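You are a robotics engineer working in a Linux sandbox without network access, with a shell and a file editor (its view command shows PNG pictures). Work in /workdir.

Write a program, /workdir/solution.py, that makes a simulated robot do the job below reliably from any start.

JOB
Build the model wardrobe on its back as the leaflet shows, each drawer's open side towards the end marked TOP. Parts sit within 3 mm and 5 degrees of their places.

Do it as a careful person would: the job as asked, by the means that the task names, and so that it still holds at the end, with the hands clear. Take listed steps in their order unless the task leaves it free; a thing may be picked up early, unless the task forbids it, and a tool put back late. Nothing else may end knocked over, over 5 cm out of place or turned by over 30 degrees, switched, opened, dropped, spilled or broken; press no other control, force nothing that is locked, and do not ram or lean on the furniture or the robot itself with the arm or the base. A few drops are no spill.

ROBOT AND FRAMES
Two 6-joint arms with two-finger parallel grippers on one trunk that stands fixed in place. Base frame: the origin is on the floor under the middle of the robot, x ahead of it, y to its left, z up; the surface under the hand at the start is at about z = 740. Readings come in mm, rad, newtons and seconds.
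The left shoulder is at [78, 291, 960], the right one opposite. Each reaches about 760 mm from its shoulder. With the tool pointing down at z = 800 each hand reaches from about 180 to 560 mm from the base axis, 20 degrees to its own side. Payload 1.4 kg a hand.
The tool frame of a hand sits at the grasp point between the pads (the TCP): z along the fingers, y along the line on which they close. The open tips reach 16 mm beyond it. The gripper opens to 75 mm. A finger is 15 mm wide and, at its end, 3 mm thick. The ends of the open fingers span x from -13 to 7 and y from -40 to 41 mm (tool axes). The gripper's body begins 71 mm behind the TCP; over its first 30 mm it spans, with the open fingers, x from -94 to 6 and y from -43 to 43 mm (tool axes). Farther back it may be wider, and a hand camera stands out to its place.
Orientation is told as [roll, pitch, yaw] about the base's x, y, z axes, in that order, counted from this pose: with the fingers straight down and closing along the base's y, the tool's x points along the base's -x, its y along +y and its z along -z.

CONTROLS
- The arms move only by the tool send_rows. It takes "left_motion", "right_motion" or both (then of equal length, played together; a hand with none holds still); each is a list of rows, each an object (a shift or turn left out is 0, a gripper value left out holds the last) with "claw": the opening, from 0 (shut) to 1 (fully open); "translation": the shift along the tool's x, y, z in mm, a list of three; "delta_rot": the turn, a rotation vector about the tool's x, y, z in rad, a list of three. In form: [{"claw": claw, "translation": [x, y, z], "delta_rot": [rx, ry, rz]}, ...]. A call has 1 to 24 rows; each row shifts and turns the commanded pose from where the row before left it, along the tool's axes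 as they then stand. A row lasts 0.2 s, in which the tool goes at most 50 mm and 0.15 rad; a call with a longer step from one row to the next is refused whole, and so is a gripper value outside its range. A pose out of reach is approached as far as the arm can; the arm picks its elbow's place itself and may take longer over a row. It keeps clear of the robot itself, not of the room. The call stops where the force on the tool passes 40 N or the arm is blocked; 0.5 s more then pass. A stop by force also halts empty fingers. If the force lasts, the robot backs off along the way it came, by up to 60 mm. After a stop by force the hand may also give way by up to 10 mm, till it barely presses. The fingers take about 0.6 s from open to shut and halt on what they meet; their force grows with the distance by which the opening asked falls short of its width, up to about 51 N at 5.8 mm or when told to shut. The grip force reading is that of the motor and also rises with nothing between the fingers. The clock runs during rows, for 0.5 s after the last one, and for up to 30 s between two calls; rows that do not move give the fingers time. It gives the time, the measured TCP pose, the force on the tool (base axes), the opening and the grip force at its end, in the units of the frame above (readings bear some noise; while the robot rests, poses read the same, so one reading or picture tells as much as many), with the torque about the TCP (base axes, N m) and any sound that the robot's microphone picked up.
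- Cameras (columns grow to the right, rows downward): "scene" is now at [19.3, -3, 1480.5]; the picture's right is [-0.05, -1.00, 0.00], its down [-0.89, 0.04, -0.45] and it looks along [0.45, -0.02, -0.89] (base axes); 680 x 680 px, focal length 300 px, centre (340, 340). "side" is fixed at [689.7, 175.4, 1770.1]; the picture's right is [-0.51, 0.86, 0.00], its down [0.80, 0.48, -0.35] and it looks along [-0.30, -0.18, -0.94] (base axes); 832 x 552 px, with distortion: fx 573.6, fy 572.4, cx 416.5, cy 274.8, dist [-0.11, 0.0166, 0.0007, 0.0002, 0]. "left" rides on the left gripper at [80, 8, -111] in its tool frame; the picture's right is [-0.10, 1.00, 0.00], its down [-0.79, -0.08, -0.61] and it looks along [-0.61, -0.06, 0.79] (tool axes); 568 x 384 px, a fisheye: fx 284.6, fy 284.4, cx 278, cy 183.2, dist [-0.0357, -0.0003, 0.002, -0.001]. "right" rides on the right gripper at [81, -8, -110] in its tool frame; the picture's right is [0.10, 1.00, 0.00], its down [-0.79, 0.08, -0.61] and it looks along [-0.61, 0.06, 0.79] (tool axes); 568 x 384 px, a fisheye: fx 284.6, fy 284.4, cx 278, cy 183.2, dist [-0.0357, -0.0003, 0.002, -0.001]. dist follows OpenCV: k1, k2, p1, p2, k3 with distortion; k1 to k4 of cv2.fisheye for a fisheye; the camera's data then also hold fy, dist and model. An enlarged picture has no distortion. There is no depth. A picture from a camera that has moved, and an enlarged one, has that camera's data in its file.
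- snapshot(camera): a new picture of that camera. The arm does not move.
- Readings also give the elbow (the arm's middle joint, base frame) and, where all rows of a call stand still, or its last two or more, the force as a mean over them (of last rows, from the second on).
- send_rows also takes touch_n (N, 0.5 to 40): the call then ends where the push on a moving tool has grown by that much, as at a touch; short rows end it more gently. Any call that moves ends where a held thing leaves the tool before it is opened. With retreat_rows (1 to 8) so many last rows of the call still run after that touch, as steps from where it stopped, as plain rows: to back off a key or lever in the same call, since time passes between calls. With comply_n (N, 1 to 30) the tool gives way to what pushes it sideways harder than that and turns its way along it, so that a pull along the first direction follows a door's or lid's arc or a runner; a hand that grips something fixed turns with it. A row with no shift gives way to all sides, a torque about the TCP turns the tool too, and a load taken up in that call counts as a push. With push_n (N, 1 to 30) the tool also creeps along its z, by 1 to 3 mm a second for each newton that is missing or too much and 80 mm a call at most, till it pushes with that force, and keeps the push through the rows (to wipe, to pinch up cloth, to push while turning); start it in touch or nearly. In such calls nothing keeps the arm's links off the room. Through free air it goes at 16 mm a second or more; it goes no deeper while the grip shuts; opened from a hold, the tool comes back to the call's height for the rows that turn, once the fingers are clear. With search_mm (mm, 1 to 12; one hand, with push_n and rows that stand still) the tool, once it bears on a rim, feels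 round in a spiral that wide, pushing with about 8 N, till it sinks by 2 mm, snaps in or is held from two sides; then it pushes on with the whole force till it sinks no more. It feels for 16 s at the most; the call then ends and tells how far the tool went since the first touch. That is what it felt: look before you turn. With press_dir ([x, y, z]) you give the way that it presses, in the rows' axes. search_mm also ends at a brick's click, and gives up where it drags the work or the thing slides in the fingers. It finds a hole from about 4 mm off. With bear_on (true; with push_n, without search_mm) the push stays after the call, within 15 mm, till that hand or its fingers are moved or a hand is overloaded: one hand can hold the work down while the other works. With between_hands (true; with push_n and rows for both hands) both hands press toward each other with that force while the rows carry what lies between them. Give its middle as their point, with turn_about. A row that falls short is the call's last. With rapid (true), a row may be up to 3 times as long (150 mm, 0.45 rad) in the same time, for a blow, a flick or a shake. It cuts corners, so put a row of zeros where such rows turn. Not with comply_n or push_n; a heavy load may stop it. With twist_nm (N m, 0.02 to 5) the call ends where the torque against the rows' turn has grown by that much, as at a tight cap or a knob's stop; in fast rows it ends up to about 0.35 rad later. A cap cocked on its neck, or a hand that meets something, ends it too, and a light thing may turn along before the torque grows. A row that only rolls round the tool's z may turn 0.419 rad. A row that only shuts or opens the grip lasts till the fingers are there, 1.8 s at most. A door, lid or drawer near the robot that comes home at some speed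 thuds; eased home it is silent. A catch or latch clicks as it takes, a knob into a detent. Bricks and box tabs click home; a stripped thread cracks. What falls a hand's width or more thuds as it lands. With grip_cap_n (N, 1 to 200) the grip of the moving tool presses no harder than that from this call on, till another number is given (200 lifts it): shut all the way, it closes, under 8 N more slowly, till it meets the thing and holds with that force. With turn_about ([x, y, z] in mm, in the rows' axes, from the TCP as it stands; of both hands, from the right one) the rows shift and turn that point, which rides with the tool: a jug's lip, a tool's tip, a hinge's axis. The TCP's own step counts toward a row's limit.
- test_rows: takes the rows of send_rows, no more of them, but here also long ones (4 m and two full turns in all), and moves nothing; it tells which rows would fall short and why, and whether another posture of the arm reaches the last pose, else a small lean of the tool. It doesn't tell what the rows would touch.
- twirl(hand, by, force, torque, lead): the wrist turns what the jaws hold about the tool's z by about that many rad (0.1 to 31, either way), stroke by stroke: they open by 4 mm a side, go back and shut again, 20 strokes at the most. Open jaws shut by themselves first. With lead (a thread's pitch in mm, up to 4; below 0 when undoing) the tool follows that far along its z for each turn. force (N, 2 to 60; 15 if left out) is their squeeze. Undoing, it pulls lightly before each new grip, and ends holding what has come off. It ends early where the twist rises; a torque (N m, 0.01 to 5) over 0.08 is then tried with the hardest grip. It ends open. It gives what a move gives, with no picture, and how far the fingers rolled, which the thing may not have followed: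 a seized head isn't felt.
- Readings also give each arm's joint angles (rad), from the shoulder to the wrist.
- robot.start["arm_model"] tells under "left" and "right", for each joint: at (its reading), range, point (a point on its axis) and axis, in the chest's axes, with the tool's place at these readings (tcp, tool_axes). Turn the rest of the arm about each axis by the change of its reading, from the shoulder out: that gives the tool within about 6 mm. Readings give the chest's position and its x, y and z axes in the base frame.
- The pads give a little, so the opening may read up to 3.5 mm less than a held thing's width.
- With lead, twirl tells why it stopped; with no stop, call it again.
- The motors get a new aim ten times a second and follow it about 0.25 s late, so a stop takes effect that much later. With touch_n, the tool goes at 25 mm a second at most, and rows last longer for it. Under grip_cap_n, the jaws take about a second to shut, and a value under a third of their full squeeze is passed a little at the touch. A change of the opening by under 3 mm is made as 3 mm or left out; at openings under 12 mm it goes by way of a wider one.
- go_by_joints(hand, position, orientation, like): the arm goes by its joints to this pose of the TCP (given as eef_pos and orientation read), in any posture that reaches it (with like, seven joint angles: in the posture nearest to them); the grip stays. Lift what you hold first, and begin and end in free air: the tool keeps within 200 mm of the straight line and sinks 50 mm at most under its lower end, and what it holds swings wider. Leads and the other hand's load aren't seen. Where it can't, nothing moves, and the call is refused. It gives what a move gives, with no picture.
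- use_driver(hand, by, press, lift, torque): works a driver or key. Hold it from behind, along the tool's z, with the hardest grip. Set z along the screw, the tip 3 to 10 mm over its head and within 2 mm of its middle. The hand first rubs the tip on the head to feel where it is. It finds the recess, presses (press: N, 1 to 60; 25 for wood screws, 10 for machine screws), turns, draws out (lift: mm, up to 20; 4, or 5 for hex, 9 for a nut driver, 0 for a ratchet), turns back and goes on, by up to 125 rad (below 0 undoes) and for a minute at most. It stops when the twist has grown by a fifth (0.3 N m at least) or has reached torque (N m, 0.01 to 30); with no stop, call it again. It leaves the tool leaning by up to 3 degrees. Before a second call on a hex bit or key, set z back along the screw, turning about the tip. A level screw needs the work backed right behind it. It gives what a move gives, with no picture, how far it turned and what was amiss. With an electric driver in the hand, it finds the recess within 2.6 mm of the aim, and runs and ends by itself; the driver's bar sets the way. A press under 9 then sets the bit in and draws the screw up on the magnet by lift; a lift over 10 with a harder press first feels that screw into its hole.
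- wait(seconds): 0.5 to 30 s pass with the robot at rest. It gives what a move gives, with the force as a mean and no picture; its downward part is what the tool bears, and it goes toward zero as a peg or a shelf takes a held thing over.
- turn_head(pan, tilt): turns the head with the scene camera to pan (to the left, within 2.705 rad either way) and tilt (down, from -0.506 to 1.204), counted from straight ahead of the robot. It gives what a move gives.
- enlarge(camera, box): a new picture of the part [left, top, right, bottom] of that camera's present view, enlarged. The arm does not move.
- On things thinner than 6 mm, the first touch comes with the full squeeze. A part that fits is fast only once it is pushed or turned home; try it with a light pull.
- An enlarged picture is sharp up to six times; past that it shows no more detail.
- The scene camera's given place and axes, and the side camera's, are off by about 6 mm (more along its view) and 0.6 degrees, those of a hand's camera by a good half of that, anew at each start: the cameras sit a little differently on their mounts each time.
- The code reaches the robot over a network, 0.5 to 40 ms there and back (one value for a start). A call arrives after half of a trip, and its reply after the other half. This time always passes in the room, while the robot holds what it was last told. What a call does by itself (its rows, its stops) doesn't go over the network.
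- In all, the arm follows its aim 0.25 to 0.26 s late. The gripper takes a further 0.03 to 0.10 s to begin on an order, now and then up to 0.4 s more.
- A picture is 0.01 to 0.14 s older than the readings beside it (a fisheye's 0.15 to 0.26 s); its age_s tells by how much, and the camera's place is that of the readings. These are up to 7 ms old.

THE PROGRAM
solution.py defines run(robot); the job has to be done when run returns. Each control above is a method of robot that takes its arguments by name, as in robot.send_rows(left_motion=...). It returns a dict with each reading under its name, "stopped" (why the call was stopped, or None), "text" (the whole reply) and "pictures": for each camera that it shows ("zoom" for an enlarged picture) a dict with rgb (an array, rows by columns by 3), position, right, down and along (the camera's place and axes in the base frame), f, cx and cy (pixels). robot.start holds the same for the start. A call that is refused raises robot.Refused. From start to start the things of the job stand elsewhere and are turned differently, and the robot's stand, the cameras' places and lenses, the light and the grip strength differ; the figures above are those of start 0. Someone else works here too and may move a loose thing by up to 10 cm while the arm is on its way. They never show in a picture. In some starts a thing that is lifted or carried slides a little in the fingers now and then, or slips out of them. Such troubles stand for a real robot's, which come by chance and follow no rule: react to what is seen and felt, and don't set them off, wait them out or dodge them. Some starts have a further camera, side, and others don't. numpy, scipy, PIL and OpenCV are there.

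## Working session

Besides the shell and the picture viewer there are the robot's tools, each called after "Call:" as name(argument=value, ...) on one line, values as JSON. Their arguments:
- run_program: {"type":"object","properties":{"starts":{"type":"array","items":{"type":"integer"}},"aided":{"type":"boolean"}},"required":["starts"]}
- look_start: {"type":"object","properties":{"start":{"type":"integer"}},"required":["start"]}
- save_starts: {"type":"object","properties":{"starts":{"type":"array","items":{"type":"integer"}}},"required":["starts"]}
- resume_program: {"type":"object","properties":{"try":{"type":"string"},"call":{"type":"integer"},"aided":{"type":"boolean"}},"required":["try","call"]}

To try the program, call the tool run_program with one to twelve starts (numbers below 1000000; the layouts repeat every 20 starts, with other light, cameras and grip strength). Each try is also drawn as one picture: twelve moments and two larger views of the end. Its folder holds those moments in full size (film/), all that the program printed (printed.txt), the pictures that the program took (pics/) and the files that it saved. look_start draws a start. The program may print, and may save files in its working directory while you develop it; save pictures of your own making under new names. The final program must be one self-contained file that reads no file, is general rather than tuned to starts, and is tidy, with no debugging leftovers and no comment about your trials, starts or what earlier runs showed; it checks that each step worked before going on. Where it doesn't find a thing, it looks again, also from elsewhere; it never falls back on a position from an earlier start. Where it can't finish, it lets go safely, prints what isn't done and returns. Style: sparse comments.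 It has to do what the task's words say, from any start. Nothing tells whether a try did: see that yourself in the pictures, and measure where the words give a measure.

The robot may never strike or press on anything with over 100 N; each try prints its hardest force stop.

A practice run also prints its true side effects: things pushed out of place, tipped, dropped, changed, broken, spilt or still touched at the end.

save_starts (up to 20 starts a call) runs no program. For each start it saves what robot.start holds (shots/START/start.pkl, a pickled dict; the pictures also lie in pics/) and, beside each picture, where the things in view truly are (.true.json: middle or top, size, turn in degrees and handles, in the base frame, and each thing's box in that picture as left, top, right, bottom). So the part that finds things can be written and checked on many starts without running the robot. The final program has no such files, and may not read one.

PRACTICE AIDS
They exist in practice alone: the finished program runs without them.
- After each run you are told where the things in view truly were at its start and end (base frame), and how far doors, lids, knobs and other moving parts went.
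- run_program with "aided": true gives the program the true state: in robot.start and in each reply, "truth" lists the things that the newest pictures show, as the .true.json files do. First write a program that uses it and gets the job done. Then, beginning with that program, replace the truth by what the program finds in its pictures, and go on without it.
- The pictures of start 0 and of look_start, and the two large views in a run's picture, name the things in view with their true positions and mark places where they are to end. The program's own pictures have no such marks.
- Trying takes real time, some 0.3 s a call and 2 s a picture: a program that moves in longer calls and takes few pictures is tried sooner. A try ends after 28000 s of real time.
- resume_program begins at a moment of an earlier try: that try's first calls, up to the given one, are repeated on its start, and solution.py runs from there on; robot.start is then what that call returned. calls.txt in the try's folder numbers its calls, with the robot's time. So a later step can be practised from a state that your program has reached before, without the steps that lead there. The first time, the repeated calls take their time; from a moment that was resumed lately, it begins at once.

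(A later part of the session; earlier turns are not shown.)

```bash
cd /workdir; grep -v "improve\|CHECKPOINT\|discover\|near?" runs/016_start1/log.txt | cut -c1-200 | grep -v "   obs" | sed -n 1,330p | cut -c1-170
```

```text
  10   39  21 facing 49.0 0.92 0
  10   47  25 facing 61.0 0.8 3.14
  10   55  30 facing 19.0 0.11 0
  12   75  31 mount left [ 0.95 75.  ] [ 5.74 -3.06  1.57  0.   -0.   -0.  ]
  20   88  32 pull [-89.5   -2.26   0.01] -3.14
  36  110  33 pulled [ 0.6 -0.8 -0.6] [-97.5   -3.22   0.13   0.    -0.01  -0.  ] [-2.83 -2.31  3.47 -0.01  0.01  0.  ]
  45  122  36 pull [-71.84   0.33  -0.24] -1.76
  57  137  37 pulled [ 0.5 -0.4  0. ] [-76.86  -1.51   0.3    0.    -0.02  -0.  ] [-3.85  0.2   3.57 -0.01  0.01  0.  ]
  66  149  41 pull [-49.74   2.78  -0.19] -0.44
  80  166  42 pulled [ 5.  -1.5  0.9] [-33.1   -4.2    4.47  -0.03  -0.1    0.  ] [-26.08   6.94  -1.25   0.02   0.09  -0.  ]
  83  170  42 pull [-24.48   4.37   0.02] 0.32
  97  184  44 pulled [ 3.2 -1.  -0.4] [-14.44  -0.26   2.67  -0.03  -0.06  -0.  ] [-20.12   4.3    0.95   0.02   0.06   0.  ]
 100  188  44 PLAN hanging side left 1.59 [-2.55  0.   56.87] [ 0.17  0.   -0.98] [0. 1. 0.]
 105  196  45 pick hanging side 35.07 [  1. 263.] [  3.94   2.36 -65.66   0.61  -0.56   0.82]
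 108  200  45 pick hanging side 0 [  1. 275.] [ -0.54   1.04 -36.4    0.2   -0.11   0.21]
 111  204  45 pick hanging side 0 [  0.99 239.  ] [ 0.24  0.25 -0.92  0.14 -0.1   0.01]
 113  206  45 gripped 8.5
 117  214  46 lifted [  1. 217.] [ 0.06 -0.05  0.64  0.   -0.    0.04]
 120  219  47 hover [ 3.97 -1.02 26.75  3.66 -0.38 39.14]
 130  232  47 line up [ 5  3 10] [ 6.61  0.13  3.27  6.51  0.24 10.39] [0. 0. 0. 0.] [ 0.7 -0.2 -0.8]
 133  236  48 work in [ 5.  -4.5  6. ] [0. 0.] [ 6.66  0.29 -5.94  6.44 -0.36  4.39] [0. 0. 0. 0.] [-1.2  0.4 -1. ]
 140  244  48 line up [-2 -3  4] [-0.19 -0.08 -5.1  -0.36  0.54  4.2 ] [0. 0. 0. 0.] [-0.6 -0.1 -1.4]
 147  250  48 line up [-2 -3  4] [-0.15  0.17 -5.2  -0.35  0.44  4.94] [0. 0. 0. 0.] [-1.1 -0.3 -1.2]
 150  254  48 work in [-2.5 -7.  -7. ] [0. 0.] [-0.53 -0.33 -6.45 -0.54 -0.08 -4.2 ] [0. 0. 0. 0.] [ 0.  -0.2  0.7]
 154  259  49 settle hanging side [  0.96 169.  ] [ 0.19 -0.23  0.16 -0.21  0.06  0.01]
 157  264  49 built 1.00/202
 157  264  49 PLAN drawer side right 1.62 [-2.55  0.   56.87] [ 0.17  0.   -0.98] [0. 1. 0.]
 160  271  50 mount right [ 0.94 73.  ] [ 2.11 -1.1  -0.06 -0.    0.    0.  ]
 172  288  51 pick drawer side 35.06 [  0.98 255.  ] [  6.1   -0.73 -64.73   0.41  -0.32  -0.23]
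 175  292  52 pick drawer side 0 [  0.97 285.  ] [  0.24   0.23 -34.78   0.27  -0.16  -0.16]
 178  295  52 pick drawer side 0 [  0.96 288.  ] [ 0.72 -0.04 -1.13 -0.18  0.14  0.03]
 180  298  52 gripped 8.5
 184  305  53 lifted [  0.96 289.  ] [-0.34 -0.01  1.49  0.16  0.15 -0.07]
 187  311  53 hover [ 4.18  0.89 26.87  3.92  0.27 38.08]
 195  321  54 line up [ 5  3 10] [ 4.5   0.23  2.01  4.37 -0.71  9.88] [0. 0. 0. 0.] [-1.2 -0.3 -0.9]
 198  325  54 work in [ 5.  -4.5  6. ] [0. 0.] [ 4.89 -0.62 -2.02  4.73 -0.45  7.08] [0. 0. 0. 0.] [-0.3  0.6 -0.1]
 203  332  54 line up [-2 -3  4] [ 0.2  -0.52 -2.99  0.09  0.03  4.47] [0. 0. 0. 0.] [-0.2  0.  -1.4]
 206  336  54 work in [-2.5 -7.  -7. ] [0. 0.] [-0.45 -0.48 -6.51 -0.47  0.11 -3.81] [0. 0. 0. 0.] [-0.1  1.3  0.6]
 210  341  55 settle drawer side [  0.96 213.  ] [ 0.52  0.17 -0.07  0.04 -0.05  0.13]
 213  347  56 built 1.00/203 0.98/197
 213  348  56 PLAN roof left 9.74 [-2.55  0.   56.87] [ 0.17  0.   -0.98] [0. 1. 0.]
 218  357  57 pick roof 35.03 [  0.99 170.  ] [  2.1   -1.01 -63.67   0.8   -0.35   0.41]
 221  361  58 pick roof 0 [  1. 258.] [  0.02  -0.39 -37.36   0.19   0.17  -0.09]
 224  365  59 pick roof 0 [  1. 206.] [-0.14  0.84 -0.39  0.05  0.18  0.04]
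 226  367  59 gripped 8.4
 230  374  60 lifted [  0.99 197.  ] [ 0.19  0.03  0.58 -0.18  0.29 -0.1 ]
 236  387  61 set down 4 [-0.75  0.72  3.03  0.07  0.12  0.02]
 239  391  62 set down -1.5 [-0.47  0.65  0.7   0.07  0.08  0.02]
 242  395  62 PLAN roof right 3.06 [-14.02   0.    57.33] [ 0.34  0.   -0.94] [0. 1. 0.]
 249  408  63 pick roof 34.57 [  0.91 161.  ] [  0.83   2.64 -59.88   0.22  -0.78  -0.39]
 252  412  63 pick roof 0 [  0.97 147.  ] [ -0.41   0.27 -35.54  -0.16  -0.43   0.02]
 255  415  63 pick roof 0 [  0.86 143.  ] [-0.6  -0.35 -0.34 -0.18 -0.36  0.02]
 257  418  63 gripped 8.4
 261  426  64 lifted [  0.96 132.  ] [ 0.52  0.09 -0.34  0.34 -0.39 -0.16]
 264  434  65 hover [ 6.61  0.37 28.77  6.14  0.72 40.23]
 273  444  65 line up [ 7  6 21] [ 6.68 -0.32  7.02  6.06  0.62 21.66] [ 0.13 -0.32  0.24 -0.44] [ 0.2  0.7 -1.2]
 276  448  66 line up [ 6 -6  9] [ 6.05  0.32 -5.42  5.33  0.55  9.21] [ 0.08 -0.33  0.29 -0.43] [ 0.2  0.9 -0.5]
 279  451  66 work in [ 0.5 -6.   9. ] [0. 0.] [ 3.51  1.62 -9.13  0.15  1.46  5.59] [-2.6  -0.35  0.24 -0.43] [ 1.7  1.2 -0.4]
 282  457  66 work in [ 0.5 -6.   9. ] [-1.8  0. ] [ 0.83 -0.34 -7.15 -0.2   1.19  8.47] [-0.2  -0.33  0.25 -0.42] [-0.9 -0.4 -0.5]
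 287  462  67 line up [-0.7 -6.   5. ] [ 0.21  0.1  -6.76 -3.94 -1.7   4.35] [-3.54 -0.41  0.3  -0.42] [ 0.7  0.1 -0.2]
 293  468  67 line up [-0.7 -6.   5. ] [ 0.14 -0.25 -6.8  -3.08 -1.08  4.2 ] [-2.68 -0.4   0.25 -0.43] [-0.3 -0.2 -0.8]
 300  475  67 line up [-0.7 -6.   5. ] [ 0.1  -0.06 -6.99 -2.37 -0.14  3.87] [-1.91 -0.39  0.28 -0.43] [ 0.3 -0.4 -0.8]
 303  479  68 work in [-0.7 -8.  -5. ] [0. 0.] [ 0.06  0.18 -8.75 -2.81 -0.   -5.23] [-2.58 -0.4   0.26 -0.44] [-1.4 -1.2 -1.6]
 306  484  68 down -28 [  0.43  -0.36 -26.76  -3.67  -1.29 -26.46] [-1.34 -0.29  2.75 -0.45] [ 0.7 -0.2 -0.6]
 315  493  68 centre [  0.6    0.25 -29.06  -5.02  -0.2  -28.92] [-0.2  -0.29  5.42 -0.42] [ 0.9  0.7 -1. ]
 318  498  69 down -44 [  1.07   0.28 -42.93  -0.36   0.32 -42.02] [-0.1  -0.18  1.33 -0.5 ] [ 0.4 -0.6 -1.1]
 321  501  69 centre [  0.39   0.23 -43.96  -0.02   0.46 -43.43] [-0.08 -0.15  0.33 -0.45] [-0.8 -0.5 -0.8]
 324  506  70 down -54 [ -0.11   0.06 -52.14  -0.73   0.07 -52.32] [-0.36 -0.15  0.26 -0.46] [ 0.4  0.3 -0.1]
 328  510  70 settle roof [  0.94 132.  ] [-0.32 -0.08  0.19 -0.09 -0.05  0.03]
 331  516  71 built 1.00/167 1.00/116 0.98/189
 331  517  71 PLAN floor left 6.96 [-2.55  0.   56.87] [ 0.17  0.   -0.98] [0. 1. 0.]
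 336  527  72 pick floor 35.03 [  0.98 174.  ] [  2.13  -2.57 -63.81   0.56  -0.26   0.06]
 339  531  73 pick floor 0 [  0.98 234.  ] [ -0.17  -0.45 -35.26  -0.04  -0.03   0.27]
 343  536  74 pick floor 0 [  0.93 192.  ] [-0.16  0.95 -0.25  0.19  0.01 -0.07]
 345  538  74 gripped 8.4
 349  545  75 lifted [  0.98 241.  ] [ 0.25 -0.07  0.17 -0.34  0.    0.05]
 355  558  76 set down 4 [-1.14  0.81  2.85  0.1   0.47  0.13]
 358  562  77 set down -1.5 [ 0.97  0.42  0.48  0.03 -0.07  0.1 ]
 361  566  77 PLAN floor right 0.0 [-1.   0.  55.9] [ 0.  0. -1.] [0. 1. 0.]
 368  576  78 pick floor 36.0 [  0.98 213.  ] [ -4.95   1.39 -68.25  -0.44   0.34  -0.03]
 371  580  78 pick floor 0 [  0.97 224.  ] [ -1.13   0.08 -37.53  -0.12   0.04  -0.02]
 374  583  78 pick floor 0 [  0.97 263.  ] [-0.53  0.15  0.22 -0.05  0.07 -0.04]
 376  586  78 gripped 8.4
 380  592  79 lifted [  0.96 237.  ] [ 0.6   0.   -0.46  0.2   0.05  0.02]
 384  604  80 hover [ 5.4   0.27 18.44  5.05 -0.12 32.19]
 387  608  80 line up [ 7  6 21] [ 5.62 -0.61  5.41  5.31 -1.04 19.59] [0.46 0.22 0.29 0.21] [ 0.4 -0.4 -0.6]
 391  613  81 line up [ 6 -6  9] [ 5.49 -1.42 -8.09  4.88 -1.29  7.27] [0.18 0.18 0.24 0.23] [ 2.3 -0.1 -1.5]
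 400  621  81 line up [ 6 -6  9] [ 4.4  -0.82 -5.41  3.94 -0.39  8.33] [0.23 0.17 0.24 0.21] [ 0.1 -0.5 -1.3]
 407  628  81 line up [ 6 -6  9] [ 4.68  0.19 -5.02  4.2   0.27  8.24] [0.22 0.13 0.28 0.25] [-0.3 -0.4 -0.8]
 410  631  81 work in [ 0.5 -6.   9. ] [0. 0.] [ 3.23  1.67 -6.02  0.67  1.04  8.18] [-1.93  0.18  0.15  0.17] [-1.1 -1.  -0.9]
 413  637  82 work in [ 0.5 -6.   9. ] [-1.8  0. ] [ 1.2   0.26 -6.39  0.6   0.27  8.55] [ 0.14 -0.44  0.2   0.17] [-0.1 -0.2 -0.6]
 423  649  82 line up [-0.7 -6.   5. ] [ 0.2   0.39 -5.97 -4.76  1.46  4.53] [-4.49 -0.65  0.2   0.19] [ 2.1  0.3 -0.8]
 432  660  83 line up [-0.7 -6.   5. ] [ 0.12  0.14 -5.98 -5.43  1.84  4.76] [-5.02 -0.47  0.24  0.17] [ 1.7  1.5 -1. ]
 441  669  83 line up [-0.7 -6.   5. ] [ 0.17  0.01 -5.8  -5.75  1.79  5.03] [-5.39 -0.4   0.25  0.19] [ 1.8 -0.1 -1.2]
 450  678  83 line up [-0.7 -6.   5. ] [ 0.16 -0.   -5.52 -6.03  1.79  5.19] [-5.68 -0.41  0.23  0.18] [ 1.8 -0.2 -1.3]
 453  683  83 work in [-0.7 -8.  -5. ] [0. 0.] [ 0.27  0.23 -8.76 -2.99  0.45 -5.64] [-2.95 -0.59  0.29  0.25] [ 1.4  1.8 -0.5]
 456  688  84 down -28 [  0.01  -0.13 -27.5    6.77   0.19 -27.68] [-0.03 -0.33 -6.8   0.48] [-0.2  0.3 -0.6]
 456  688  84 TROUBLE the drawer side leans
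 464  705  85 built 0.99/168 1.00/118 0.99/193
 468  713  85 hover [ 4.24  2.04 26.72  4.17  2.37 37.1 ]
 471  717  86 line up [ 7  6 21] [ 6.04  0.12  4.72  5.69 -0.14 19.95] [ 0.25 -0.4   0.05  0.2 ] [ 1.3 -0.8 -2. ]
 475  722  86 line up [ 6 -6  9] [ 6.16 -0.5  -5.88  5.66 -0.27  9.2 ] [ 0.13 -0.4   0.09  0.22] [ 0.4 -0.6 -1.8]
 478  725  86 work in [ 0.5 -6.   9. ] [0. 0.] [ 1.56  0.71 -6.72  1.18  0.95  7.62] [ 0.17 -0.44  0.07  0.17] [-0.3 -0.8 -0.8]
 484  732  87 line up [-0.7 -6.   5. ] [ 0.4   0.18 -7.93 -1.32 -0.52  3.59] [-1.42 -0.4  -0.01  0.34] [ 1.6  0.5 -1.2]
 487  736  87 work in [-0.7 -8.  -5. ] [0. 0.] [ 0.18  0.33 -7.37 -2.76  1.01 -4.17] [-2.48 -0.43  0.43  0.23] [ 0.4  1.5 -1.2]
 490  740  87 down -28 [  1.15   0.47 -28.3   -3.16   0.68 -28.21] [-2.96 -0.51  1.34  0.14] [ 0.6  0.5 -0.1]
 499  749  87 centre [ -0.06   0.64 -32.15  -0.09  -0.29 -32.08] [ 0.01 -0.51  0.03  0.1 ] [ 0.1 -0.1 -1.1]
 502  753  88 down -44 [  0.2    0.08 -44.52  -0.02  -0.21 -45.16] [-0.23 -0.26 -0.01  0.3 ] [ 1.2  0.1 -0.5]
 505  760  88 down -54 [  0.68   0.58 -55.24   0.18   0.37 -55.18] [-0.09 -0.26  0.41  0.09] [-0.1 -0.3 -0.8]
 509  764  88 settle floor [  0.99 138.  ] [-0.38  0.02  0.32  0.1  -0.01  0.05]
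 512  770  89 built 1.00/177 1.00/119 1.00/116 1.00/185
 512  770  89 PLAN divider right 0.51 [-2.55  0.   56.87] [ 0.17  0.   -0.98] [0. 1. 0.]
 516  775  90 pick divider 35.11 [  0.96 248.  ] [  2.43   2.74 -64.    -0.29  -0.42  -0.34]
 519  779  90 pick divider 0 [  0.94 232.  ] [ -0.26   0.44 -37.33   0.1    0.18   0.08]
 522  782  90 pick divider 0 [  0.93 215.  ] [-0.63  0.26 -0.85  0.15  0.01 -0.14]
 524  785  90 gripped 8.4
 528  792  91 lifted [  0.95 224.  ] [ 0.17 -0.16  0.43 -0.25 -0.11 -0.04]
 531  798  92 hover [ 6.07  3.59 16.55  5.64  2.47 31.76]
 534  802  92 line up [ 7  6 21] [ 5.76  2.17  4.78  5.33  0.92 20.29] [-0.07 -0.53 -0.18  0.43] [ 0.  -0.3 -0.7]
 538  807  93 line up [ 6 -6  9] [ 7.34 -0.38 -6.16  6.84  0.16  8.99] [-0.14 -0.63 -0.17  0.59] [ 0.4 -0.5 -1.5]
 541  811  93 work in [-1. -6.  9.] [0. 0.] [ 2.66 -3.28 -6.24  1.99 -1.43  8.77] [-0.29 -0.59 -0.15  0.75] [-1.9 -0.6 -1.4]
 544  818  93 work in [-1. -6.  9.] [1.8 0. ] [ 2.74 -1.02 -7.9   1.92 -1.08  8.45] [-0.32 -0.55 -0.1   0.86] [ 0.6  0.7 -1. ]
 547  826  94 work in [-1. -6.  9.] [2.7 0. ] [ 2.56 -0.37 -7.29  1.77 -1.42  9.54] [-0.42 -0.47 -0.26  0.79] [ 0.2  0.7 -1.2]
 550  834  94 work in [-1. -6.  9.] [3.6 0. ] [ 0.95  1.44 -7.71  0.43 -0.73  7.57] [-0.17 -0.36 -0.17  0.85] [ 0.3  1.1 -1.4]
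 555  841  94 line up [-2. -6.  5.] [-0.29  1.44 -7.49 -0.98  1.71  4.41] [-0.26 -0.55  0.11  0.79] [ 0.4  0.7 -0.2]
 564  855  95 line up [-2. -6.  5.] [-0.03 -0.9  -5.71  0.03  1.62  3.6 ] [ 0.2   0.33 -0.07  0.86] [ 1.5 -0.1 -1.8]
 573  866  95 line up [-2. -6.  5.] [-0.   -1.27 -5.42  0.07  1.59  3.69] [ 0.21  0.91 -0.07  0.77] [ 1.1  0.8 -1.3]
 582  879  95 line up [-2. -6.  5.] [ 0.11 -1.23 -4.12  0.21  1.59  4.44] [ 0.21  0.79 -0.07  0.77] [ 1.8  0.9 -1.4]
 585  884  96 work in [-2. -8. -5.] [0. 0.] [ -0.36  -0.68 -10.29  -0.46  -0.23  -5.57] [-0.19  0.91 -0.14  0.87] [ 0.9  0.4 -1. ]
 588  890  96 down -33.95 [ -0.42  -0.42 -34.36  -0.68  -0.15 -33.45] [-0.35  1.02 -0.09  0.99] [0.4 0.2 0. ]
 591  897  96 down -67.4 [ -0.43   0.1  -68.04  -0.59  -1.04 -67.48] [-0.3   0.38 -0.13  0.95] [-0.8  0.   1.6]
 595  902  97 settle divider [  0.89 134.  ] [0.38 0.24 0.21 0.51 0.1  0.01]
 598  908  97 built 0.99/195 1.00/117 1.00/107 0.96/153 0.99/191
 598  908  97 PLAN rail left 0.51 [-2.55  0.   13.97] [ 0.17  0.   -0.98] [0. 1. 0.]
 603  917  98 pick rail 18.03 [ 0.82 82.  ] [ -2.01  -2.97 -51.65   0.95   0.83   0.11]
 606  920  99 pick rail 0 [ 0.71 57.  ] [ -0.43  -0.03 -17.96   0.13   0.16   0.03]
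 610  924  99 pick rail 0 [ 0.79 59.  ] [ 0.24  0.93  0.85 -0.08 -0.54  0.14]
 612  927  99 gripped 6.8
 616  932 100 lifted [ 1. 52.] [-0.46 -0.04 -0.94 -0.02 -0.51 -0.14]
 619  939 101 hover [ 8.55  2.01 24.89  7.14  3.14 37.72]
 622  944 101 line up [ 7  6 21] [ 7.18  0.83  7.12  5.75  0.42 21.4 ] [-0.58 -0.71  0.03  0.12] [0.4 0.7 0.5]
 626  949 101 line up [ 6 -6  9] [ 6.8   0.33 -5.12  5.16  0.06 10.1 ] [-0.68 -0.69  0.04  0.  ] [ 0.1  0.  -0.1]
 629  953 102 work in [-1. -6.  9.] [0. 0.] [ 1.42 -0.22 -7.21 -0.32 -0.37  7.8 ] [-0.83 -0.65 -0.    0.12] [-0.2 -1.5  0.4]
 634  959 102 line up [-2. -6.  5.] [ 0.11  0.55 -8.34 -1.76  0.78  3.79] [-1.24 -0.02  0.04  0.06] [ 0.3 -0.7 -0.5]
 639  964 102 line up [-2. -6.  5.] [-0.06  0.31 -7.48 -1.89  0.66  4.42] [-1.22  0.04  0.03  0.03] [-0.2  0.7  0. ]
 642  968 103 line up [-2. -6.  5.] [-0.09 -0.15 -6.67 -1.8   0.3   5.06] [-1.16 -0.05  0.    0.03] [ 0.3 -1.  -0.5]
 645  973 103 work in [-2. -8. -5.] [0. 0.] [  0.09   0.21 -10.63  -1.36   0.56  -6.17] [-1.2  -0.05  0.18 -0.03] [ 0.5 -0.7  0.2]
 648  977 103 down -15.95 [  0.39   0.38 -17.44  -0.53   0.65 -17.71] [-0.85  0.18  0.07 -0.13] [ 0.6 -1.3  0.2]
 651  981 104 down -31.4 [  0.33   0.6  -31.23  -1.     0.36 -32.  ] [-1.26  0.26  0.07 -0.03] [0.3 0.3 0.2]
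 655  987 104 settle rail [ 0.8 51. ] [ 0.21 -0.52 -0.02  0.05 -0.05 -0.21]
 658  992 105 built 1.00/161 1.00/114 0.98/101 0.97/145 1.00/187 0.76/45
 658  992 105 PLAN long shelf left 5.26 [-2.55  0.   45.57] [ 0.17  0.   -0.98] [0. 1. 0.]
 662  998 106 pick long shelf 31.07 [  1. 128.] [ -0.75  -1.43 -62.2    0.66   0.21   0.34]
 665 1002 107 pick long shelf 0 [  0.99 128.  ] [ -0.85   0.05 -30.56  -0.03   0.08   0.16]
 668 1005 108 pick long shelf 0 [  0.97 140.  ] [-0.39  0.32 -0.9  -0.07 -0.38 -0.13]
 670 1008 108 gripped 5.1
 674 1014 109 lifted [  1. 112.] [-0.17  0.01  1.28  0.   -0.47 -0.05]
 677 1022 110 hover [ 8.43  0.1  28.35  7.2   1.05 40.64]
 680 1026 110 line up [ 7  6 21] [ 7.68  0.61  5.75  6.21  0.95 20.07] [-0.61  0.21  0.03 -0.18] [ 0.   0.1 -0.3]
 684 1031 111 line up [ 6 -6  9] [ 6.39  0.47 -6.54  4.91  0.62  8.35] [-0.57  0.24  0.03 -0.08] [-0.4 -0.5 -0.5]
 687 1036 111 work in [-1. -6.  9.] [0. 0.] [ 0.56  0.17 -6.36 -1.   -0.09  8.81] [-0.64  0.28  0.   -0.11] [-2.2  1.4 -0.5]
 697 1050 111 line up [-2. -6.  5.] [ 0.18  0.33 -6.32 -1.72 -0.25  6.49] [-1.21  0.26  0.04 -0.12] [ 2.   0.3 -0.6]
 700 1057 112 work in [-2. -8. -5.] [0. 0.] [-0.04  0.26 -8.98 -1.41  0.17 -4.08] [-1.26  0.25  0.02 -0.03] [ 2.  -1.3  0.4]
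 703 1064 113 down -30.7 [ -0.03   0.28 -31.12  -1.05  -0.22 -29.61] [-0.91  0.25  0.1   0.08] [ 1.9 -1.1 -0.7]
 706 1071 113 down -60.9 [  0.12  -0.15 -57.85  -0.63   0.14 -57.65] [-0.63  0.21  0.12  0.23] [-0.4  0.1  0.9]
 709 1075 113 bottom [ 0. -0.] [  0.13  -0.14 -60.93  -0.57   0.18 -60.57] [-0.62  0.22  0.08  0.24] [0.  1.  1.7]
< truncated 62 characters >26  0.19  0.09 -0.12]
 716 1085 115 built 0.99/179 0.99/121 1.00/100 0.99/88 0.97/124 1.00/184 0.75/44
 716 1085 115 PLAN long shelf left 0.68 [-2.55  0.   45.57] [ 0.17  0.   -0.98] [0. 1. 0.]
 720 1091 115 pick long shelf 31.05 [  1. 121.] [  0.83  -1.98 -62.46   0.41  -0.07   0.14]
 723 1094 116 pick long shelf 0 [  1. 114.] [  0.14  -1.5  -32.8    0.2    0.2   -0.04]
 726 1098 117 pick long shelf 0 [  0.97 105.  ] [-0.74  0.51  1.39  0.06 -0.11  0.29]
 728 1100 117 gripped 5.1
 732 1106 117 lifted [  0.99 101.  ] [ 0.19 -0.04 -1.49 -0.1  -0.45 -0.02]
 735 1114 118 hover [ 9.61 -1.57 18.53  7.98 -0.71 32.91]
 739 1119 118 line up [ 7  6 21] [ 6.96 -0.06  6.14  5.15  0.23 21.81] [-0.49  0.38  0.34  0.17] [ 0.4  0.2 -1.4]
 743 1124 119 line up [ 6 -6  9] [ 7.46  0.33 -6.2   5.71  0.29  8.73] [-0.5   0.32  0.36  0.16] [-0.7  0.8 -0.8]
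 746 1128 119 work in [-1. -6.  9.] [0. 0.] [ 3.   -1.89 -6.66  0.74 -1.3   8.59] [-1.24  0.41  0.09  0.07] [-1.2  0.9 -0.6]
 749 1137 119 work in [-1. -6.  9.] [1.8 0. ] [ 3.16 -0.95 -6.71  0.75 -1.23  9.81] [-1.25  0.42  0.07  0.08] [ 0.9  0.  -0.8]
 752 1142 120 work in [-1. -6.  9.] [2.7 0. ] [ 0.99 -0.01 -6.51 -1.02 -1.31  9.13] [-0.86  0.45  0.16  0.14] [ 0.7 -0.3 -0.6]
 756 1147 120 line up [-2. -6.  5.] [ 0.34  0.07 -6.75 -1.57 -0.19  5.06] [-1.24  0.5   0.11  0.17] [ 1.9 -0.8 -1.1]
 759 1154 121 work in [-2. -8. -5.] [0. 0.] [ 0.21  0.17 -9.48 -1.42  0.04 -4.92] [-0.91  0.38  0.63  0.62] [ 1.2 -0.9 -1.1]
 762 1162 122 down -30.7 [  0.06  -0.03 -30.73  -1.35  -0.41 -29.71] [-0.87  0.29  0.54  0.51] [ 0.2 -0.3 -0.2]
 765 1169 123 down -60.9 [ -0.16  -0.45 -60.79  -0.91   0.1  -60.74] [-0.64  0.47  0.11  0.34] [-1.1 -0.7  2.6]
 769 1175 124 settle long shelf [ 0.93 65.  ] [-2.23 -0.32  0.67 -0.14  0.65  0.42]
 772 1180 124 built 0.99/169 1.00/119 1.00/102 1.00/86 1.00/99 0.98/159 1.00/187 0.69/41
 772 1180 125 PLAN short shelf right 1.83 [-12.55   0.    45.57] [ 0.17  0.   -0.98] [0. 1. 0.]
 777 1189 126 pick short shelf 31.03 [ 1. 93.] [ -0.99  -0.26 -61.14  -0.87   0.37  -0.48]
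 780 1192 126 pick short shelf 0 [ 1. 83.] [  0.31   0.81 -31.41   0.29  -0.49   0.02]
 783 1195 126 pick short shelf 0 [ 0.95 81.  ] [-0.12  0.11  0.14 -0.02  0.4  -0.04]
 785 1197 126 gripped 5.1
 789 1204 128 lifted [ 0.96 78.  ] [ 0.17 -0.2  -0.96 -0.16  0.15 -0.12]
 792 1213 129 hover [ 7.56  0.04 25.7   6.68 -0.62 37.96]
 795 1219 129 line up [ 7  6 21] [ 7.98 -0.4   5.89  6.6  -0.81 20.97] [ 0.4  -0.42  0.37  0.33] [-0.2 -0.6  0.2]
 798 1224 130 line up [ 6 -6  9] [ 4.71 -0.   -5.81  3.33 -0.03  9.15] [ 0.39 -0.4   0.38  0.34] [ 0.1  0.2 -0.4]
 801 1229 131 work in [-1. -6.  9.] [0. 0.] [ 3.61 -1.36 -7.78  1.91 -1.31  7.92] [ 0.25 -0.33  0.42  0.3 ] [-1.5 -2.5 -0.4]
 804 1236 131 work in [-1. -6.  9.] [1.8 0. ] [ 3.53 -1.19 -8.17  1.6  -2.65  8.34] [ 0.33 -0.23  0.57  0.32] [-1.  -0.7 -0.1]
 808 1247 132 work in [-1. -6.  9.] [2.7 0. ] [ 3.63 -0.37 -7.96  1.14 -2.83  8.56] [-0.31 -0.21  0.46  0.36] [ 1.  -0.3  0. ]
 811 1252 132 work in [-1. -6.  9.] [3.6 0. ] [ 1.62  0.15 -6.38 -0.81 -2.04  9.62] [-0.47  0.55  0.35  0.33] [0.1 0.3 0. ]
 814 1256 132 line up [-2. -6.  5.] [ 0.45 -0.29 -7.27 -1.28 -0.39  5.04] [-0.43  0.57  0.36  0.34] [2.1 0.2 0.1]
 817 1263 133 work in [-2. -8. -5.] [0. 0.] [-0.16 -0.08 -9.6  -1.07  0.15 -5.29] [-0.44  0.58  0.35  0.3 ] [ 1.9  1.3 -1.2]
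 820 1268 133 down -30.7 [ -0.02   0.24 -30.65  -0.84   0.31 -30.06] [-0.45  0.54  0.37  0.34] [ 0.   0.6 -0.4]
 823 1275 133 down -60.9 [ -0.06   0.15 -60.65  -0.94   0.16 -60.23] [-0.54  0.65  0.35  0.38] [-0.3 -0.5  1.1]
 827 1280 134 settle short shelf [ 0.98 41.  ] [ 0.86 -0.52  0.36 -0.22 -0.01 -0.02]
 830 1285 135 built 0.98/174 1.00/113 1.00/110 1.00/86 1.00/99 0.97/139 0.98/177 1.00/53 0.80/47
 830 1285 135 PLAN short shelf right 1.07 [-12.55   0.    45.57] [ 0.17  0.   -0.98] [0. 1. 0.]
 834 1290 136 pick short shelf 31.08 [  0.99 109.  ] [ -2.19   1.78 -62.56  -0.48   0.48  -0.19]
 837 1294 136 pick short shelf 0 [ 0.99 87.  ] [ -0.93   1.96 -30.42  -0.11  -0.13   0.2 ]
 840 1297 136 pick short shelf 0 [ 0.96 81.  ] [ 0.3  -0.31  0.02 -0.13 -0.16  0.11]
 842 1298 136 gripped 5.1
 846 1304 137 lifted [ 0.97 85.  ] [-0.36 -0.14 -0.12 -0.02 -0.13 -0.06]
 849 1311 138 hover [ 6.48  1.29 27.61  5.36  1.13 39.7 ]
 852 1316 138 line up [ 7  6 21] [ 8.02 -0.67  5.29  6.32 -0.81 20.38] [0.05 0.51 0.33 0.35] [-0.4 -0.3  0.5]
 862 1324 139 line up [ 6 -6  9] [ 3.52  0.04 -7.08  1.86 -0.34  7.83] [0.08 0.53 0.36 0.37] [0.2 0.2 0.2]
 871 1332 139 line up [ 6 -6  9] [ 3.09  0.27 -7.17  1.43  0.05  7.55] [0.02 0.51 0.34 0.38] [ 0.8 -0.4 -0.3]
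 880 1340 139 line up [ 6 -6  9] [ 3.    0.42 -7.45  1.29  0.34  7.4 ] [-0.04  0.53  0.3   0.37] [ 0.4  0.5 -1.9]
 889 1348 140 line up [ 6 -6  9] [ 2.95  0.25 -7.29  1.26 -0.07  7.47] [-0.07  0.52  0.28  0.41] [0.5 0.6 0. ]
 892 1353 140 work in [-1. -6.  9.] [0. 0.] [ 0.59  0.2  -6.72 -1.4   0.49  8.2 ] [-0.17  0.58  0.44  0.37] [-0.1 -0.5 -0.3]
 896 1359 141 line up [-2. -6.  5.] [ 0.44 -0.24 -7.41 -1.49 -0.09  5.2 ] [-0.59  0.46  0.35  0.37] [ 1.6  1.3 -0.3]
 899 1366 141 work in [-2. -8. -5.] [0. 0.] [-0.37 -0.14 -8.98 -1.4   0.13 -4.6 ] [-0.59  0.43  0.32  0.35] [ 0.4  0.8 -0.7]
 902 1372 142 down -30.7 [  0.01  -0.14 -30.32  -0.67  -0.16 -29.75] [-0.35  0.33  0.33  0.29] [0.6 0.3 0.1]
 905 1378 142 down -60.9 [  0.18  -0.02 -60.7   -0.84  -0.02 -59.78] [-0.7   0.37  0.32  0.35] [0.6 0.4 1.1]
 909 1383 143 settle short shelf [ 0.91 40.  ] [-1.23 -0.58 -0.13 -0.65  0.03  0.22]
 912 1388 143 built 0.98/172 1.00/114 0.99/104 1.00/86 1.00/103 0.95/138 0.96/169 1.00/54 1.00/56 0.78/46
 912 1388 143 PLAN short shelf right 1.07 [-12.55   0.    45.57] [ 0.17  0.   -0.98] [0. 1. 0.]
 916 1393 144 pick short shelf 31.05 [  0.98 109.  ] [  0.74   2.28 -63.25   0.02   0.26  -0.17]
 919 1397 144 pick short shelf 0 [ 1. 97.] [ -1.57   1.15 -33.57  -0.01   0.31   0.23]
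 923 1400 145 pick short shelf 0 [ 0.96 87.  ] [ 1.76  0.45  1.44 -0.   -0.59 -0.02]
 926 1403 145 pick short shelf 0 [ 0.97 87.  ] [-0.68  0.15  0.03 -0.08 -0.19  0.07]
 928 1405 145 gripped 5.1
 932 1412 146 lifted [ 0.99 76.  ] [ 0.82 -0.1  -0.36  0.06 -0.2  -0.06]
 935 1420 147 hover [ 6.61 -0.74 20.51  5.48 -1.63 33.88]
 938 1426 148 line up [ 7  6 21] [ 7.94  1.07  5.75  6.32  0.93 20.64] [0.1  0.29 0.35 0.31] [0.3 0.  0.3]
 942 1431 148 line up [ 6 -6  9] [ 5.42  0.76 -5.92  3.8   0.73  9.05] [0.1  0.32 0.33 0.33] [ 0.1 -0.7 -0.1]
 945 1435 149 line up [ 6 -6  9] [ 4.92  0.46 -5.81  3.33  0.44  9.05] [0.14 0.28 0.36 0.32] [ 0.5 -0.4 -0.5]
 948 1440 150 work in [-1. -6.  9.] [0. 0.] [ 3.36 -0.8  -7.2   1.   -1.14  8.65] [-0.36  0.25  0.44  0.36] [-0.5 -2.3 -0.5]
 951 1446 150 work in [-1. -6.  9.] [1.8 0. ] [ 3.25 -0.86 -7.21  0.84 -1.9   8.91] [-0.42  0.29  0.38  0.38] [-1.7 -1.5  0.5]
 954 1452 150 work in [-1. -6.  9.] [2.7 0. ] [ 4.13 -0.9  -7.07  1.46 -3.01  9.61] [-0.41  0.27  0.51  0.33] [-1.6 -1.7 -0.6]
 957 1457 151 work in [-1. -6.  9.] [3.6 0. ] [ 3.4  -0.57 -7.24  0.84 -3.4   9.05] [-0.5   0.28  0.37  0.33] [-1.1 -1.4 -0.1]
 961 1462 152 line up [ 6 -6  9] [ 4.85 -0.47 -5.48  3.2  -0.    9.51] [0.16 0.33 0.41 0.33] [-1.1 -0.2 -0.4]
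 964 1467 152 work in [-1. -6.  9.] [0. 0.] [ 0.75  0.38 -8.18 -1.55  0.37  7.01] [-0.45  0.24  0.41  0.33] [-0.5 -2.3 -0.6]
 968 1473 153 line up [-2. -6.  5.] [ 0.44 -0.17 -7.39 -1.52  0.24  4.92] [-0.71  0.01  0.31  0.34] [ 1.4  0.1 -1.5]
 971 1482 154 work in [-2. -8. -5.] [0. 0.] [-0.13 -0.19 -8.4  -1.23  0.33 -4.42] [-0.72 -0.03  0.28  0.24] [ 1.2  0.8 -0.2]
 974 1488 154 down -30.7 [ -0.45  -0.15 -30.2   -1.49  -0.25 -30.04] [-0.68 -0.26  0.36  0.2 ] [0.3 1.  0.6]
 977 1495 154 down -60.9 [ -0.31  -0.13 -60.46  -1.4   -0.02 -60.12] [-0.72 -0.48  0.37  0.11] [-0.3 -0.3  2.2]
 981 1500 155 settle short shelf [ 0.98 44.  ] [ 0.93  0.14  0.4  -0.36 -0.01  0.43]
 984 1505 156 built 0.98/172 1.00/118 1.00/100 1.00/86 1.00/105 0.94/124 0.96/165 0.98/53 1.00/57 0.98/56 0.75/44
 984 1505 156 UNSEATED long shelf [-2.77 -0.27  0.67 -0.05  0.62  0.35]
 984 1505 156 PLAN long shelf right 1.77 [11.  -0.  44.6] [ 0.  0. -1.] [-0. -1.  0.]
 988 1511 157 pick long shelf 32.8 [  1. 100.] [ -0.77   1.49 -61.99  -0.58  -0.09  -0.29]
 991 1514 157 pick long shelf 0 [  0.97 111.  ] [ -0.66  -0.1  -34.03  -0.16  -0.09  -0.33]
 994 1517 157 pick long shelf 0 [ 0.96 95.  ] [ 0.26  0.44 -1.18  0.01 -0.19  0.07]
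 996 1520 157 gripped 5.1
1000 1527 158 lifted [  0.97 114.  ] [-0.33 -0.01  0.84  0.21 -0.12 -0.12]
1003 1531 159 hover [ 5.43  1.83 19.3   4.76  2.65 30.31]
1006 1535 159 line up [ 7  6 21] [ 6.83 -0.13  5.22  5.81  0.51 19.87] [0.19 0.44 0.36 0.52] [ 0.   1.1 -0.1]
1010 1540 159 line up [ 6 -6  9] [ 5.14  0.42 -6.22  4.06  0.55  8.37] [0.11 0.49 0.35 0.55] [ 0.2  0.1 -1.5]
1013 1544 160 work in [-1. -6.  9.] [0. 0.] [ 3.2  -0.01 -5.35  1.57  0.62 10.63] [-0.31  0.51  0.3   0.42] [ 1.3  1.9 -0.1]
1016 1550 160 work in [-1. -6.  9.] [1.8 0. ] [ 0.41 -0.04 -5.65 -1.29 -0.66 10.3 ] [-0.37  0.56  0.3   0.48] [-0.1  1.6 -0.2]
1019 1555 160 line up [-2. -6.  5.] [ 0.41 -0.55 -6.74 -1.26 -1.58  6.37] [-0.67  0.34  0.31  0.5 ] [-1.4 -0.2 -0.8]
1027 1564 161 line up [-2. -6.  5.] [ 0.35 -0.23 -6.92 -1.15 -0.49  4.92] [-0.62  0.34  0.33  0.51] [-0.6 -0.5 -0.5]
1030 1568 161 work in [-2. -8. -5.] [0. 0.] [-0.09 -0.32 -9.28 -0.96 -0.54 -5.28] [-0.42  0.29  0.39  0.51] [-0.4 -1.3 -0.1]
1033 1573 161 down -30.7 [  0.05  -0.31 -30.96  -0.51  -0.31 -30.12] [-0.25  0.23  0.31  0.39] [-0.7  0.2 -0.1]
1036 1578 162 down -60.9 [  0.76   0.08 -60.97  -0.21  -0.05 -60.1 ] [-0.83  0.2   0.14  0.25] [-0.9  0.4  2.3]
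1040 1583 162 settle long shelf [ 0.99 95.  ] [ 0.02 -0.18  0.24 -0.04 -0.03  0.02]
1043 1588 163 built 0.97/187 1.00/114 1.00/98 0.95/82 1.00/96 0.94/129 0.97/166 1.00/54 1.00/56 1.00/57 0.75/44
1043 1588 163 PLAN short shelf right 1.07 [-12.55   0.    45.57] [ 0.17  0.   -0.98] [0. 1. 0.]
1047 1593 164 pick short shelf 31.03 [  1. 102.] [  1.44   2.4  -62.64  -0.29  -0.19  -0.31]
1050 1596 164 pick short shelf 0 [ 1. 86.] [ -1.18   1.07 -33.09  -0.16   0.2   -0.41]
1055 1600 164 pick short shelf 0 [ 0.95 77.  ] [-0.7  -0.23 -0.09 -0.16 -0.38 -0.16]
1057 1602 164 gripped 5.1
1061 1608 165 lifted [ 0.99 80.  ] [ 1.73 -0.05 -0.09  0.11 -0.05 -0.09]
1064 1615 166 hover [ 6.39 -0.03 21.24  5.45 -0.22 34.45]
1067 1619 166 line up [ 7  6 21] [ 6.31  0.98  4.95  4.93  1.27 20.48] [ 0.38 -0.22  0.26  0.1 ] [ 0.1 -0.2  1.4]
1071 1623 166 line up [ 6 -6  9] [ 6.03  0.47 -5.57  4.69  0.36  9.42] [ 0.36 -0.21  0.32  0.14] [ 0.4 -1.  -0.5]
1074 1627 167 work in [-1. -6.  9.] [0. 0.] [ 0.64  0.11 -6.56 -0.75  0.05  8.62] [ 0.47 -0.2   0.43  0.06] [-0.1 -0.7 -0.7]
1078 1632 167 line up [-2. -6.  5.] [ 0.19 -0.16 -7.04 -1.08 -0.28  5.61] [-0.02 -0.53  0.27  0.13] [ 1.3 -0.5  0.3]
1081 1640 168 work in [-2. -8. -5.] [0. 0.] [ 0.76 -0.54 -7.28 -0.01 -0.1  -3.32] [ 0.24 -0.46  0.91  0.54] [1.  0.3 0.3]
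1084 1647 169 down -30.7 [  0.2   -0.42 -32.02  -0.54   0.03 -31.08] [ 0.11 -0.46  0.83  0.09] [0.1 0.6 0.6]
1087 1653 169 down -60.9 [ -0.39  -0.42 -60.16  -0.94  -0.27 -60.29] [-0.12 -0.63  0.42  0.13] [0.1 0.1 1.9]
1091 1659 170 settle short shelf [ 0.97 35.  ] [ 0.83  0.34  0.27 -0.23 -1.05  0.41]
1094 1664 171 built 0.98/173 1.00/118 0.99/100 0.98/84 1.00/96 0.90/141 0.95/158 1.00/54 1.00/57 1.00/57 1.00/59 0.71/42
1094 1666 172 PLAN drawer right 1.32 [ 2.55 -0.   77.67] [-0.17  0.   -0.98] [-0. -1.  0.]
1098 1671 173 pick drawer 18.53 [  0.88 189.  ] [ -1.81  -1.04 -46.23  -0.48   0.06  -1.1 ]
1101 1674 173 pick drawer 0 [  0.84 158.  ] [ -0.84   0.09 -18.2    0.1   -0.11  -0.3 ]
1104 1676 173 pick drawer 0 [  0.81 141.  ] [-0.62 -0.49 -0.24 -0.11 -0.09 -0.12]
1106 1678 173 gripped 7.2
1110 1684 174 lifted [  0.97 186.  ] [ 0.78 -0.03 -0.75  0.29 -0.15 -0.07]
1115 1692 175 facing 15.0 1.0 3.14
1119 1698 176 facing 11.0 1.09 3.14
1123 1705 177 facing 11.0 0.91 3.14
1123 1705 177 TROUBLE the drawer's open side doesn't show
1129 1715 178 built 0.98/167 1.00/118 1.00/98 0.99/85 1.00/96 0.94/149 0.94/160 1.00/54 1.00/57 1.00/57 1.00/60 0.76/45
1133 1723 179 facing 16.0 0.25 3.14
1138 1733 180 facing 16.0 0.56 0
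1143 1743 181 facing 20.0 0.45 3.14
1143 1743 181 TROUBLE the drawer's open side doesn't show
1149 1753 182 built 0.97/186 1.00/113 1.00/100 0.99/85 1.00/96 0.93/143 0.95/157 1.00/54 1.00/57 1.00/57 1.00/60 0.76/45
1153 1761 183 facing 16.0 -0.06 3.14
1158 1772 185 facing 13.0 0.92 0
1163 1781 186 facing 18.0 0.28 3.14
1163 1781 186 TROUBLE the drawer's open side doesn't show
1169 1790 187 built 0.99/168 1.00/113 0.98/102 0.99/85 1.00/96 0.94/144 0.94/159 1.00/54 1.00/57 1.00/57 1.00/59 0.76/45
1173 1799 188 facing 15.0 0.87 3.14
1178 1809 189 facing 11.0 0.82 0
1183 1818 190 facing 19.0 0.53 3.14
1183 1818 190 TROUBLE the drawer's open side doesn't show
1189 1828 191 built 0.99/189 1.00/118 1.00/97 0.99/85 1.00/96 0.94/139 0.95/158 1.00/54 1.00/57 1.00/57 1.00/59 0.76/45
1193 1836 192 facing 21.0 0.14 3.14
1200 1851 194 set down 4 [-8.91  0.08  6.77 -0.33  0.39 -0.09]
1203 1855 195 set down -1.5 [-12.58  -1.14   7.94  -1.09  -6.62  -2.27]
1206 1859 195 set down -2.5 [-10.85  -1.56  -0.47  -0.14  -1.48  -0.13]
1209 1862 195 PLAN drawer right 1.32 [ 2.55 -0.   77.67] [-0.17  0.   -0.98] [-0. -1.  0.]
1213 1865 195 pick drawer 18.53 [  0.92 209.  ] [  0.6   -1.16 -43.83  -0.51   0.06   0.43]
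1216 1868 195 pick drawer 0 [  0.9 181. ] [ -0.46  -1.11 -18.39  -0.02   0.01  -0.01]
1219 1870 196 pick drawer 0 [  0.84 157.  ] [-0.19 -1.09 -0.02 -0.04  0.02  0.1 ]
1221 1872 196 gripped 7.2
1225 1877 196 lifted [  0.85 179.  ] [-1.06  0.06  0.33  0.23 -0.03 -0.14]
1229 1886 197 hover [ 5.12  1.45 25.    3.93  0.51 37.17]
1233 1892 197 line up [ 5  4 15] [ 4.71  0.21  2.27  3.67 -0.09 13.62] [ 0.36 -0.    0.54  0.  ] [ 1.   0.7 -0.2]
1236 1896 198 work in [ 5 -5  6] [0. 0.] [ 2.5  -0.42 -4.84  1.51 -0.18  6.04] [ 0.34 -0.    0.53  0.  ] [ 0.5 -0.8 -0.8]
1240 1901 198 line up [-2 -5  5] [-0.08 -0.11 -6.62 -1.41 -0.39  3.64] [-0.07 -0.    0.55  0.  ] [ 0.4  0.2 -0.8]
1243 1907 199 work in [-2 -6 -4] [0. 0.] [-0.86 -0.45 -6.93 -1.49 -0.35 -4.61] [-0.31 -0.    0.29  0.  ] [ 1.3  0.6 -0.7]
1251 1917 200 line up [-1.5 -5.  -3. ] [-0.81  0.16 -4.41 -1.41 -0.14 -2.34] [-0.25 -0.    0.32  0.  ] [ 1.   0.7 -0.9]
1254 1923 200 work in [ -1.5 -18.  -15. ] [0. 0.] [ -0.03   0.11 -19.36  -0.33  -0.14 -16.41] [ 0.07 -0.    0.3   0.  ] [-0.1 -0.5 -0.6]
1257 1927 200 down -30.7 [ -0.22  -1.04 -30.8   -0.94  -0.76 -29.92] [-0.48 -0.    0.24  0.  ] [ 0.9  0.5 -0.6]
1260 1932 201 down -60.9 [ -0.21  -1.   -60.15  -0.89  -0.92 -59.45] [-0.34 -0.    0.33  0.  ] [-0.7 -0.8  2.7]
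1264 1937 202 settle drawer [ 0.98 60.  ] [-0.54 -0.21  0.99  0.54 -0.02  0.17]
1267 1942 202 built 0.99/168 1.00/114 0.99/100 1.00/86 1.00/96 0.90/141 0.95/155 0.98/53 1.00/21 0.98/56 1.00/60 0.71/42 1.00/78
1267 1944 204 PLAN drawer right 0.59 [ 2.55 -0.   77.67] [-0.17  0.   -0.98] [-0. -1.  0.]
```

```bash
cd /workdir; grep "pull\|PLAN\|TROUBLE\|settle\|hover" runs/016_start9/log.txt | cut -c1-150 | head -50; echo; grep "facing\|TROUBLE\|PLAN" runs/016_start1/log.txt | tail -22 | cut -c1-100; ls runs/016_start1 | head -3; ls runs/016_start1/pics | wc -l
```

```text
  21   85  33 pull [-133.91    3.24   -0.03] -96.87
  39  110  34 pulled [ 0.3 -0.5 -0.1] [-142.43    4.81    0.36    0.01   -0.     -0.  ] [-1.72 -2.08  3.4  -0.02 -0.01  0.  ]
  48  121  37 pull [-119.42    3.67   -0.17] -95.79
  63  140  38 pulled [ 0.3 -0.2  0.3] [-127.03    6.14   -2.19    0.01   -0.01   -0.  ] [-1.39 -2.34  4.28 -0.02 -0.    0.  ]
  72  151  42 pull [-105.22    4.62   -0.21] -94.86
  86  171  43 pulled [ 0.5 -0.9  0.3] [-114.92    7.44   -2.09    0.      0.     -0.  ] [-1.15 -2.74  3.98 -0.02 -0.01  0.01]
  95  182  46 pull [-96.45   5.34  -0.16] -94.2
 113  205  47 pulled [ 0.9 -1.5 -0.1] [-103.9     7.75   -2.59    0.01   -0.01   -0.  ] [-2.48 -2.85  3.85 -0.02 -0.    0.  ]
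 122  217  52 PLAN hanging side left 12.81 [-2.55  0.   56.87] [ 0.17  0.   -0.98] [0. 1. 0.]
 153  267  56 PLAN hanging side right 6.26 [45.58  0.   56.44] [-0.17  0.   -0.98] [0. 1. 0.]
 184  317  61 hover [ 3.44  1.6  25.94  3.28  3.41 34.5 ]
 234  379  64 settle hanging side [  0.99 289.  ] [ 0.33  0.1  -0.01  0.04 -0.01 -0.11]
 237  385  64 PLAN drawer side right 6.65 [-2.55  0.   56.87] [ 0.17  0.   -0.98] [0. 1. 0.]
 268  431  68 PLAN drawer side right 0.01 [ 1.  -0.  55.9] [ 0.  0. -1.] [-0. -1.  0.]
 290  463  71 hover [ 1.85  3.37 27.87  1.68 -0.17 36.45]
 434  640  79 settle drawer side [  0.98 224.  ] [-0.3   0.07  0.07 -0.1  -0.08  0.06]
 437  646  80 PLAN roof left 10.16 [-1.   0.  55.9] [ 0.  0. -1.] [0. 1. 0.]
 479  705  85 PLAN roof right 0.8 [-2.55  0.   56.87] [ 0.17  0.   -0.98] [0. 1. 0.]
 508  741  88 hover [ 9.27 -4.73 14.31  8.99 -1.41 31.22]
 553  804  92 settle roof [  0.99 181.  ] [ 0.07 -0.16 -0.24 -0.08  0.03 -0.13]
 556  809  93 PLAN floor left 0.51 [-2.55  0.   56.87] [ 0.17  0.   -0.98] [0. 1. 0.]
 577  840  97 hover [ 7.66 -1.16 24.54  7.2  -0.36 38.62]
 634  919 102 settle floor [  0.98 131.  ] [ 0.21  0.12  0.59  0.12 -0.02  0.06]
 637  925 103 PLAN divider right 11.67 [-2.55  0.   56.87] [ 0.17  0.   -0.98] [0. 1. 0.]
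 673  976 107 PLAN divider left 2.04 [-4.02  0.   57.33] [ 0.34  0.   -0.94] [0. 1. 0.]
 697 1008 110 hover [12.05 -0.65 12.96 11.38  2.4  30.05]
 786 1137 121 settle divider [  0.94 201.  ] [-0.09 -0.35  0.2  -0.09  0.03 -0.05]
 789 1142 122 PLAN rail left 3.13 [-14.02   0.    14.43] [ 0.34  0.   -0.94] [0. 1. 0.]
 809 1168 125 hover [ 8.52 -0.02 28.07  6.97 -0.39 43.15]
 874 1246 129 settle rail [ 0.87 33.  ] [-0.51 -0.41 -0.24  0.04  0.03  0.04]
 877 1252 130 PLAN long shelf left 8.53 [-29.02   0.    46.03] [ 0.34  0.   -0.94] [0. 1. 0.]
 896 1279 134 hover [ 4.18  0.75 30.28  3.12  0.02 43.1 ]
 972 1371 139 TROUBLE the left arm can't reach that far
 974 1375 139 TROUBLE the left arm can't reach that far
 976 1379 139 TROUBLE the left arm can't reach that far
 978 1382 139 TROUBLE the left arm can't reach that far
 980 1384 139 TROUBLE the left arm can't reach that far
 982 1387 139 TROUBLE the left arm can't reach that far
 984 1391 139 TROUBLE the left arm can't reach that far

1209 1862 195 PLAN drawer right 1.32 [ 2.55 -0.   77.67] [-0.17  0.   -0.98] [-0. -1.  0.]
1267 1944 204 PLAN drawer right 0.59 [ 2.55 -0.   77.67] [-0.17  0.   -0.98] [-0. -1.  0.]
1287 1970 207 facing 15.0 0.33 3.14
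1291 1976 208 facing 11.0 -0.09 3.14
1295 1983 209 facing 10.0 0.7 3.14
1295 1983 209 TROUBLE the drawer's open side doesn't show
1305 2000 211 facing 13.0 0.0 3.14
1309 2006 212 facing 11.0 0.18 3.14
1313 2013 213 facing 12.0 0.58 3.14
1313 2013 213 TROUBLE the drawer's open side doesn't show
1323 2030 216 facing 15.0 0.13 3.14
1327 2036 217 facing 10.0 0.1 3.14
1331 2043 218 facing 11.0 0.18 3.14
1331 2043 218 TROUBLE the drawer's open side doesn't show
1341 2060 220 facing 12.0 0.25 3.14
1345 2068 221 facing 12.0 -0.25 3.14
1349 2074 222 facing 10.0 0.4 3.14
1349 2074 222 TROUBLE the drawer's open side doesn't show
1359 2092 224 facing 15.0 0.0 3.14
1363 2098 225 facing 12.0 0.33 3.14
1367 2105 227 facing 18.0 0.11 3.14
1367 2105 227 TROUBLE the drawer's open side doesn't show
calls.txt
ck0000.pkl
ck0100.pkl
1374
```

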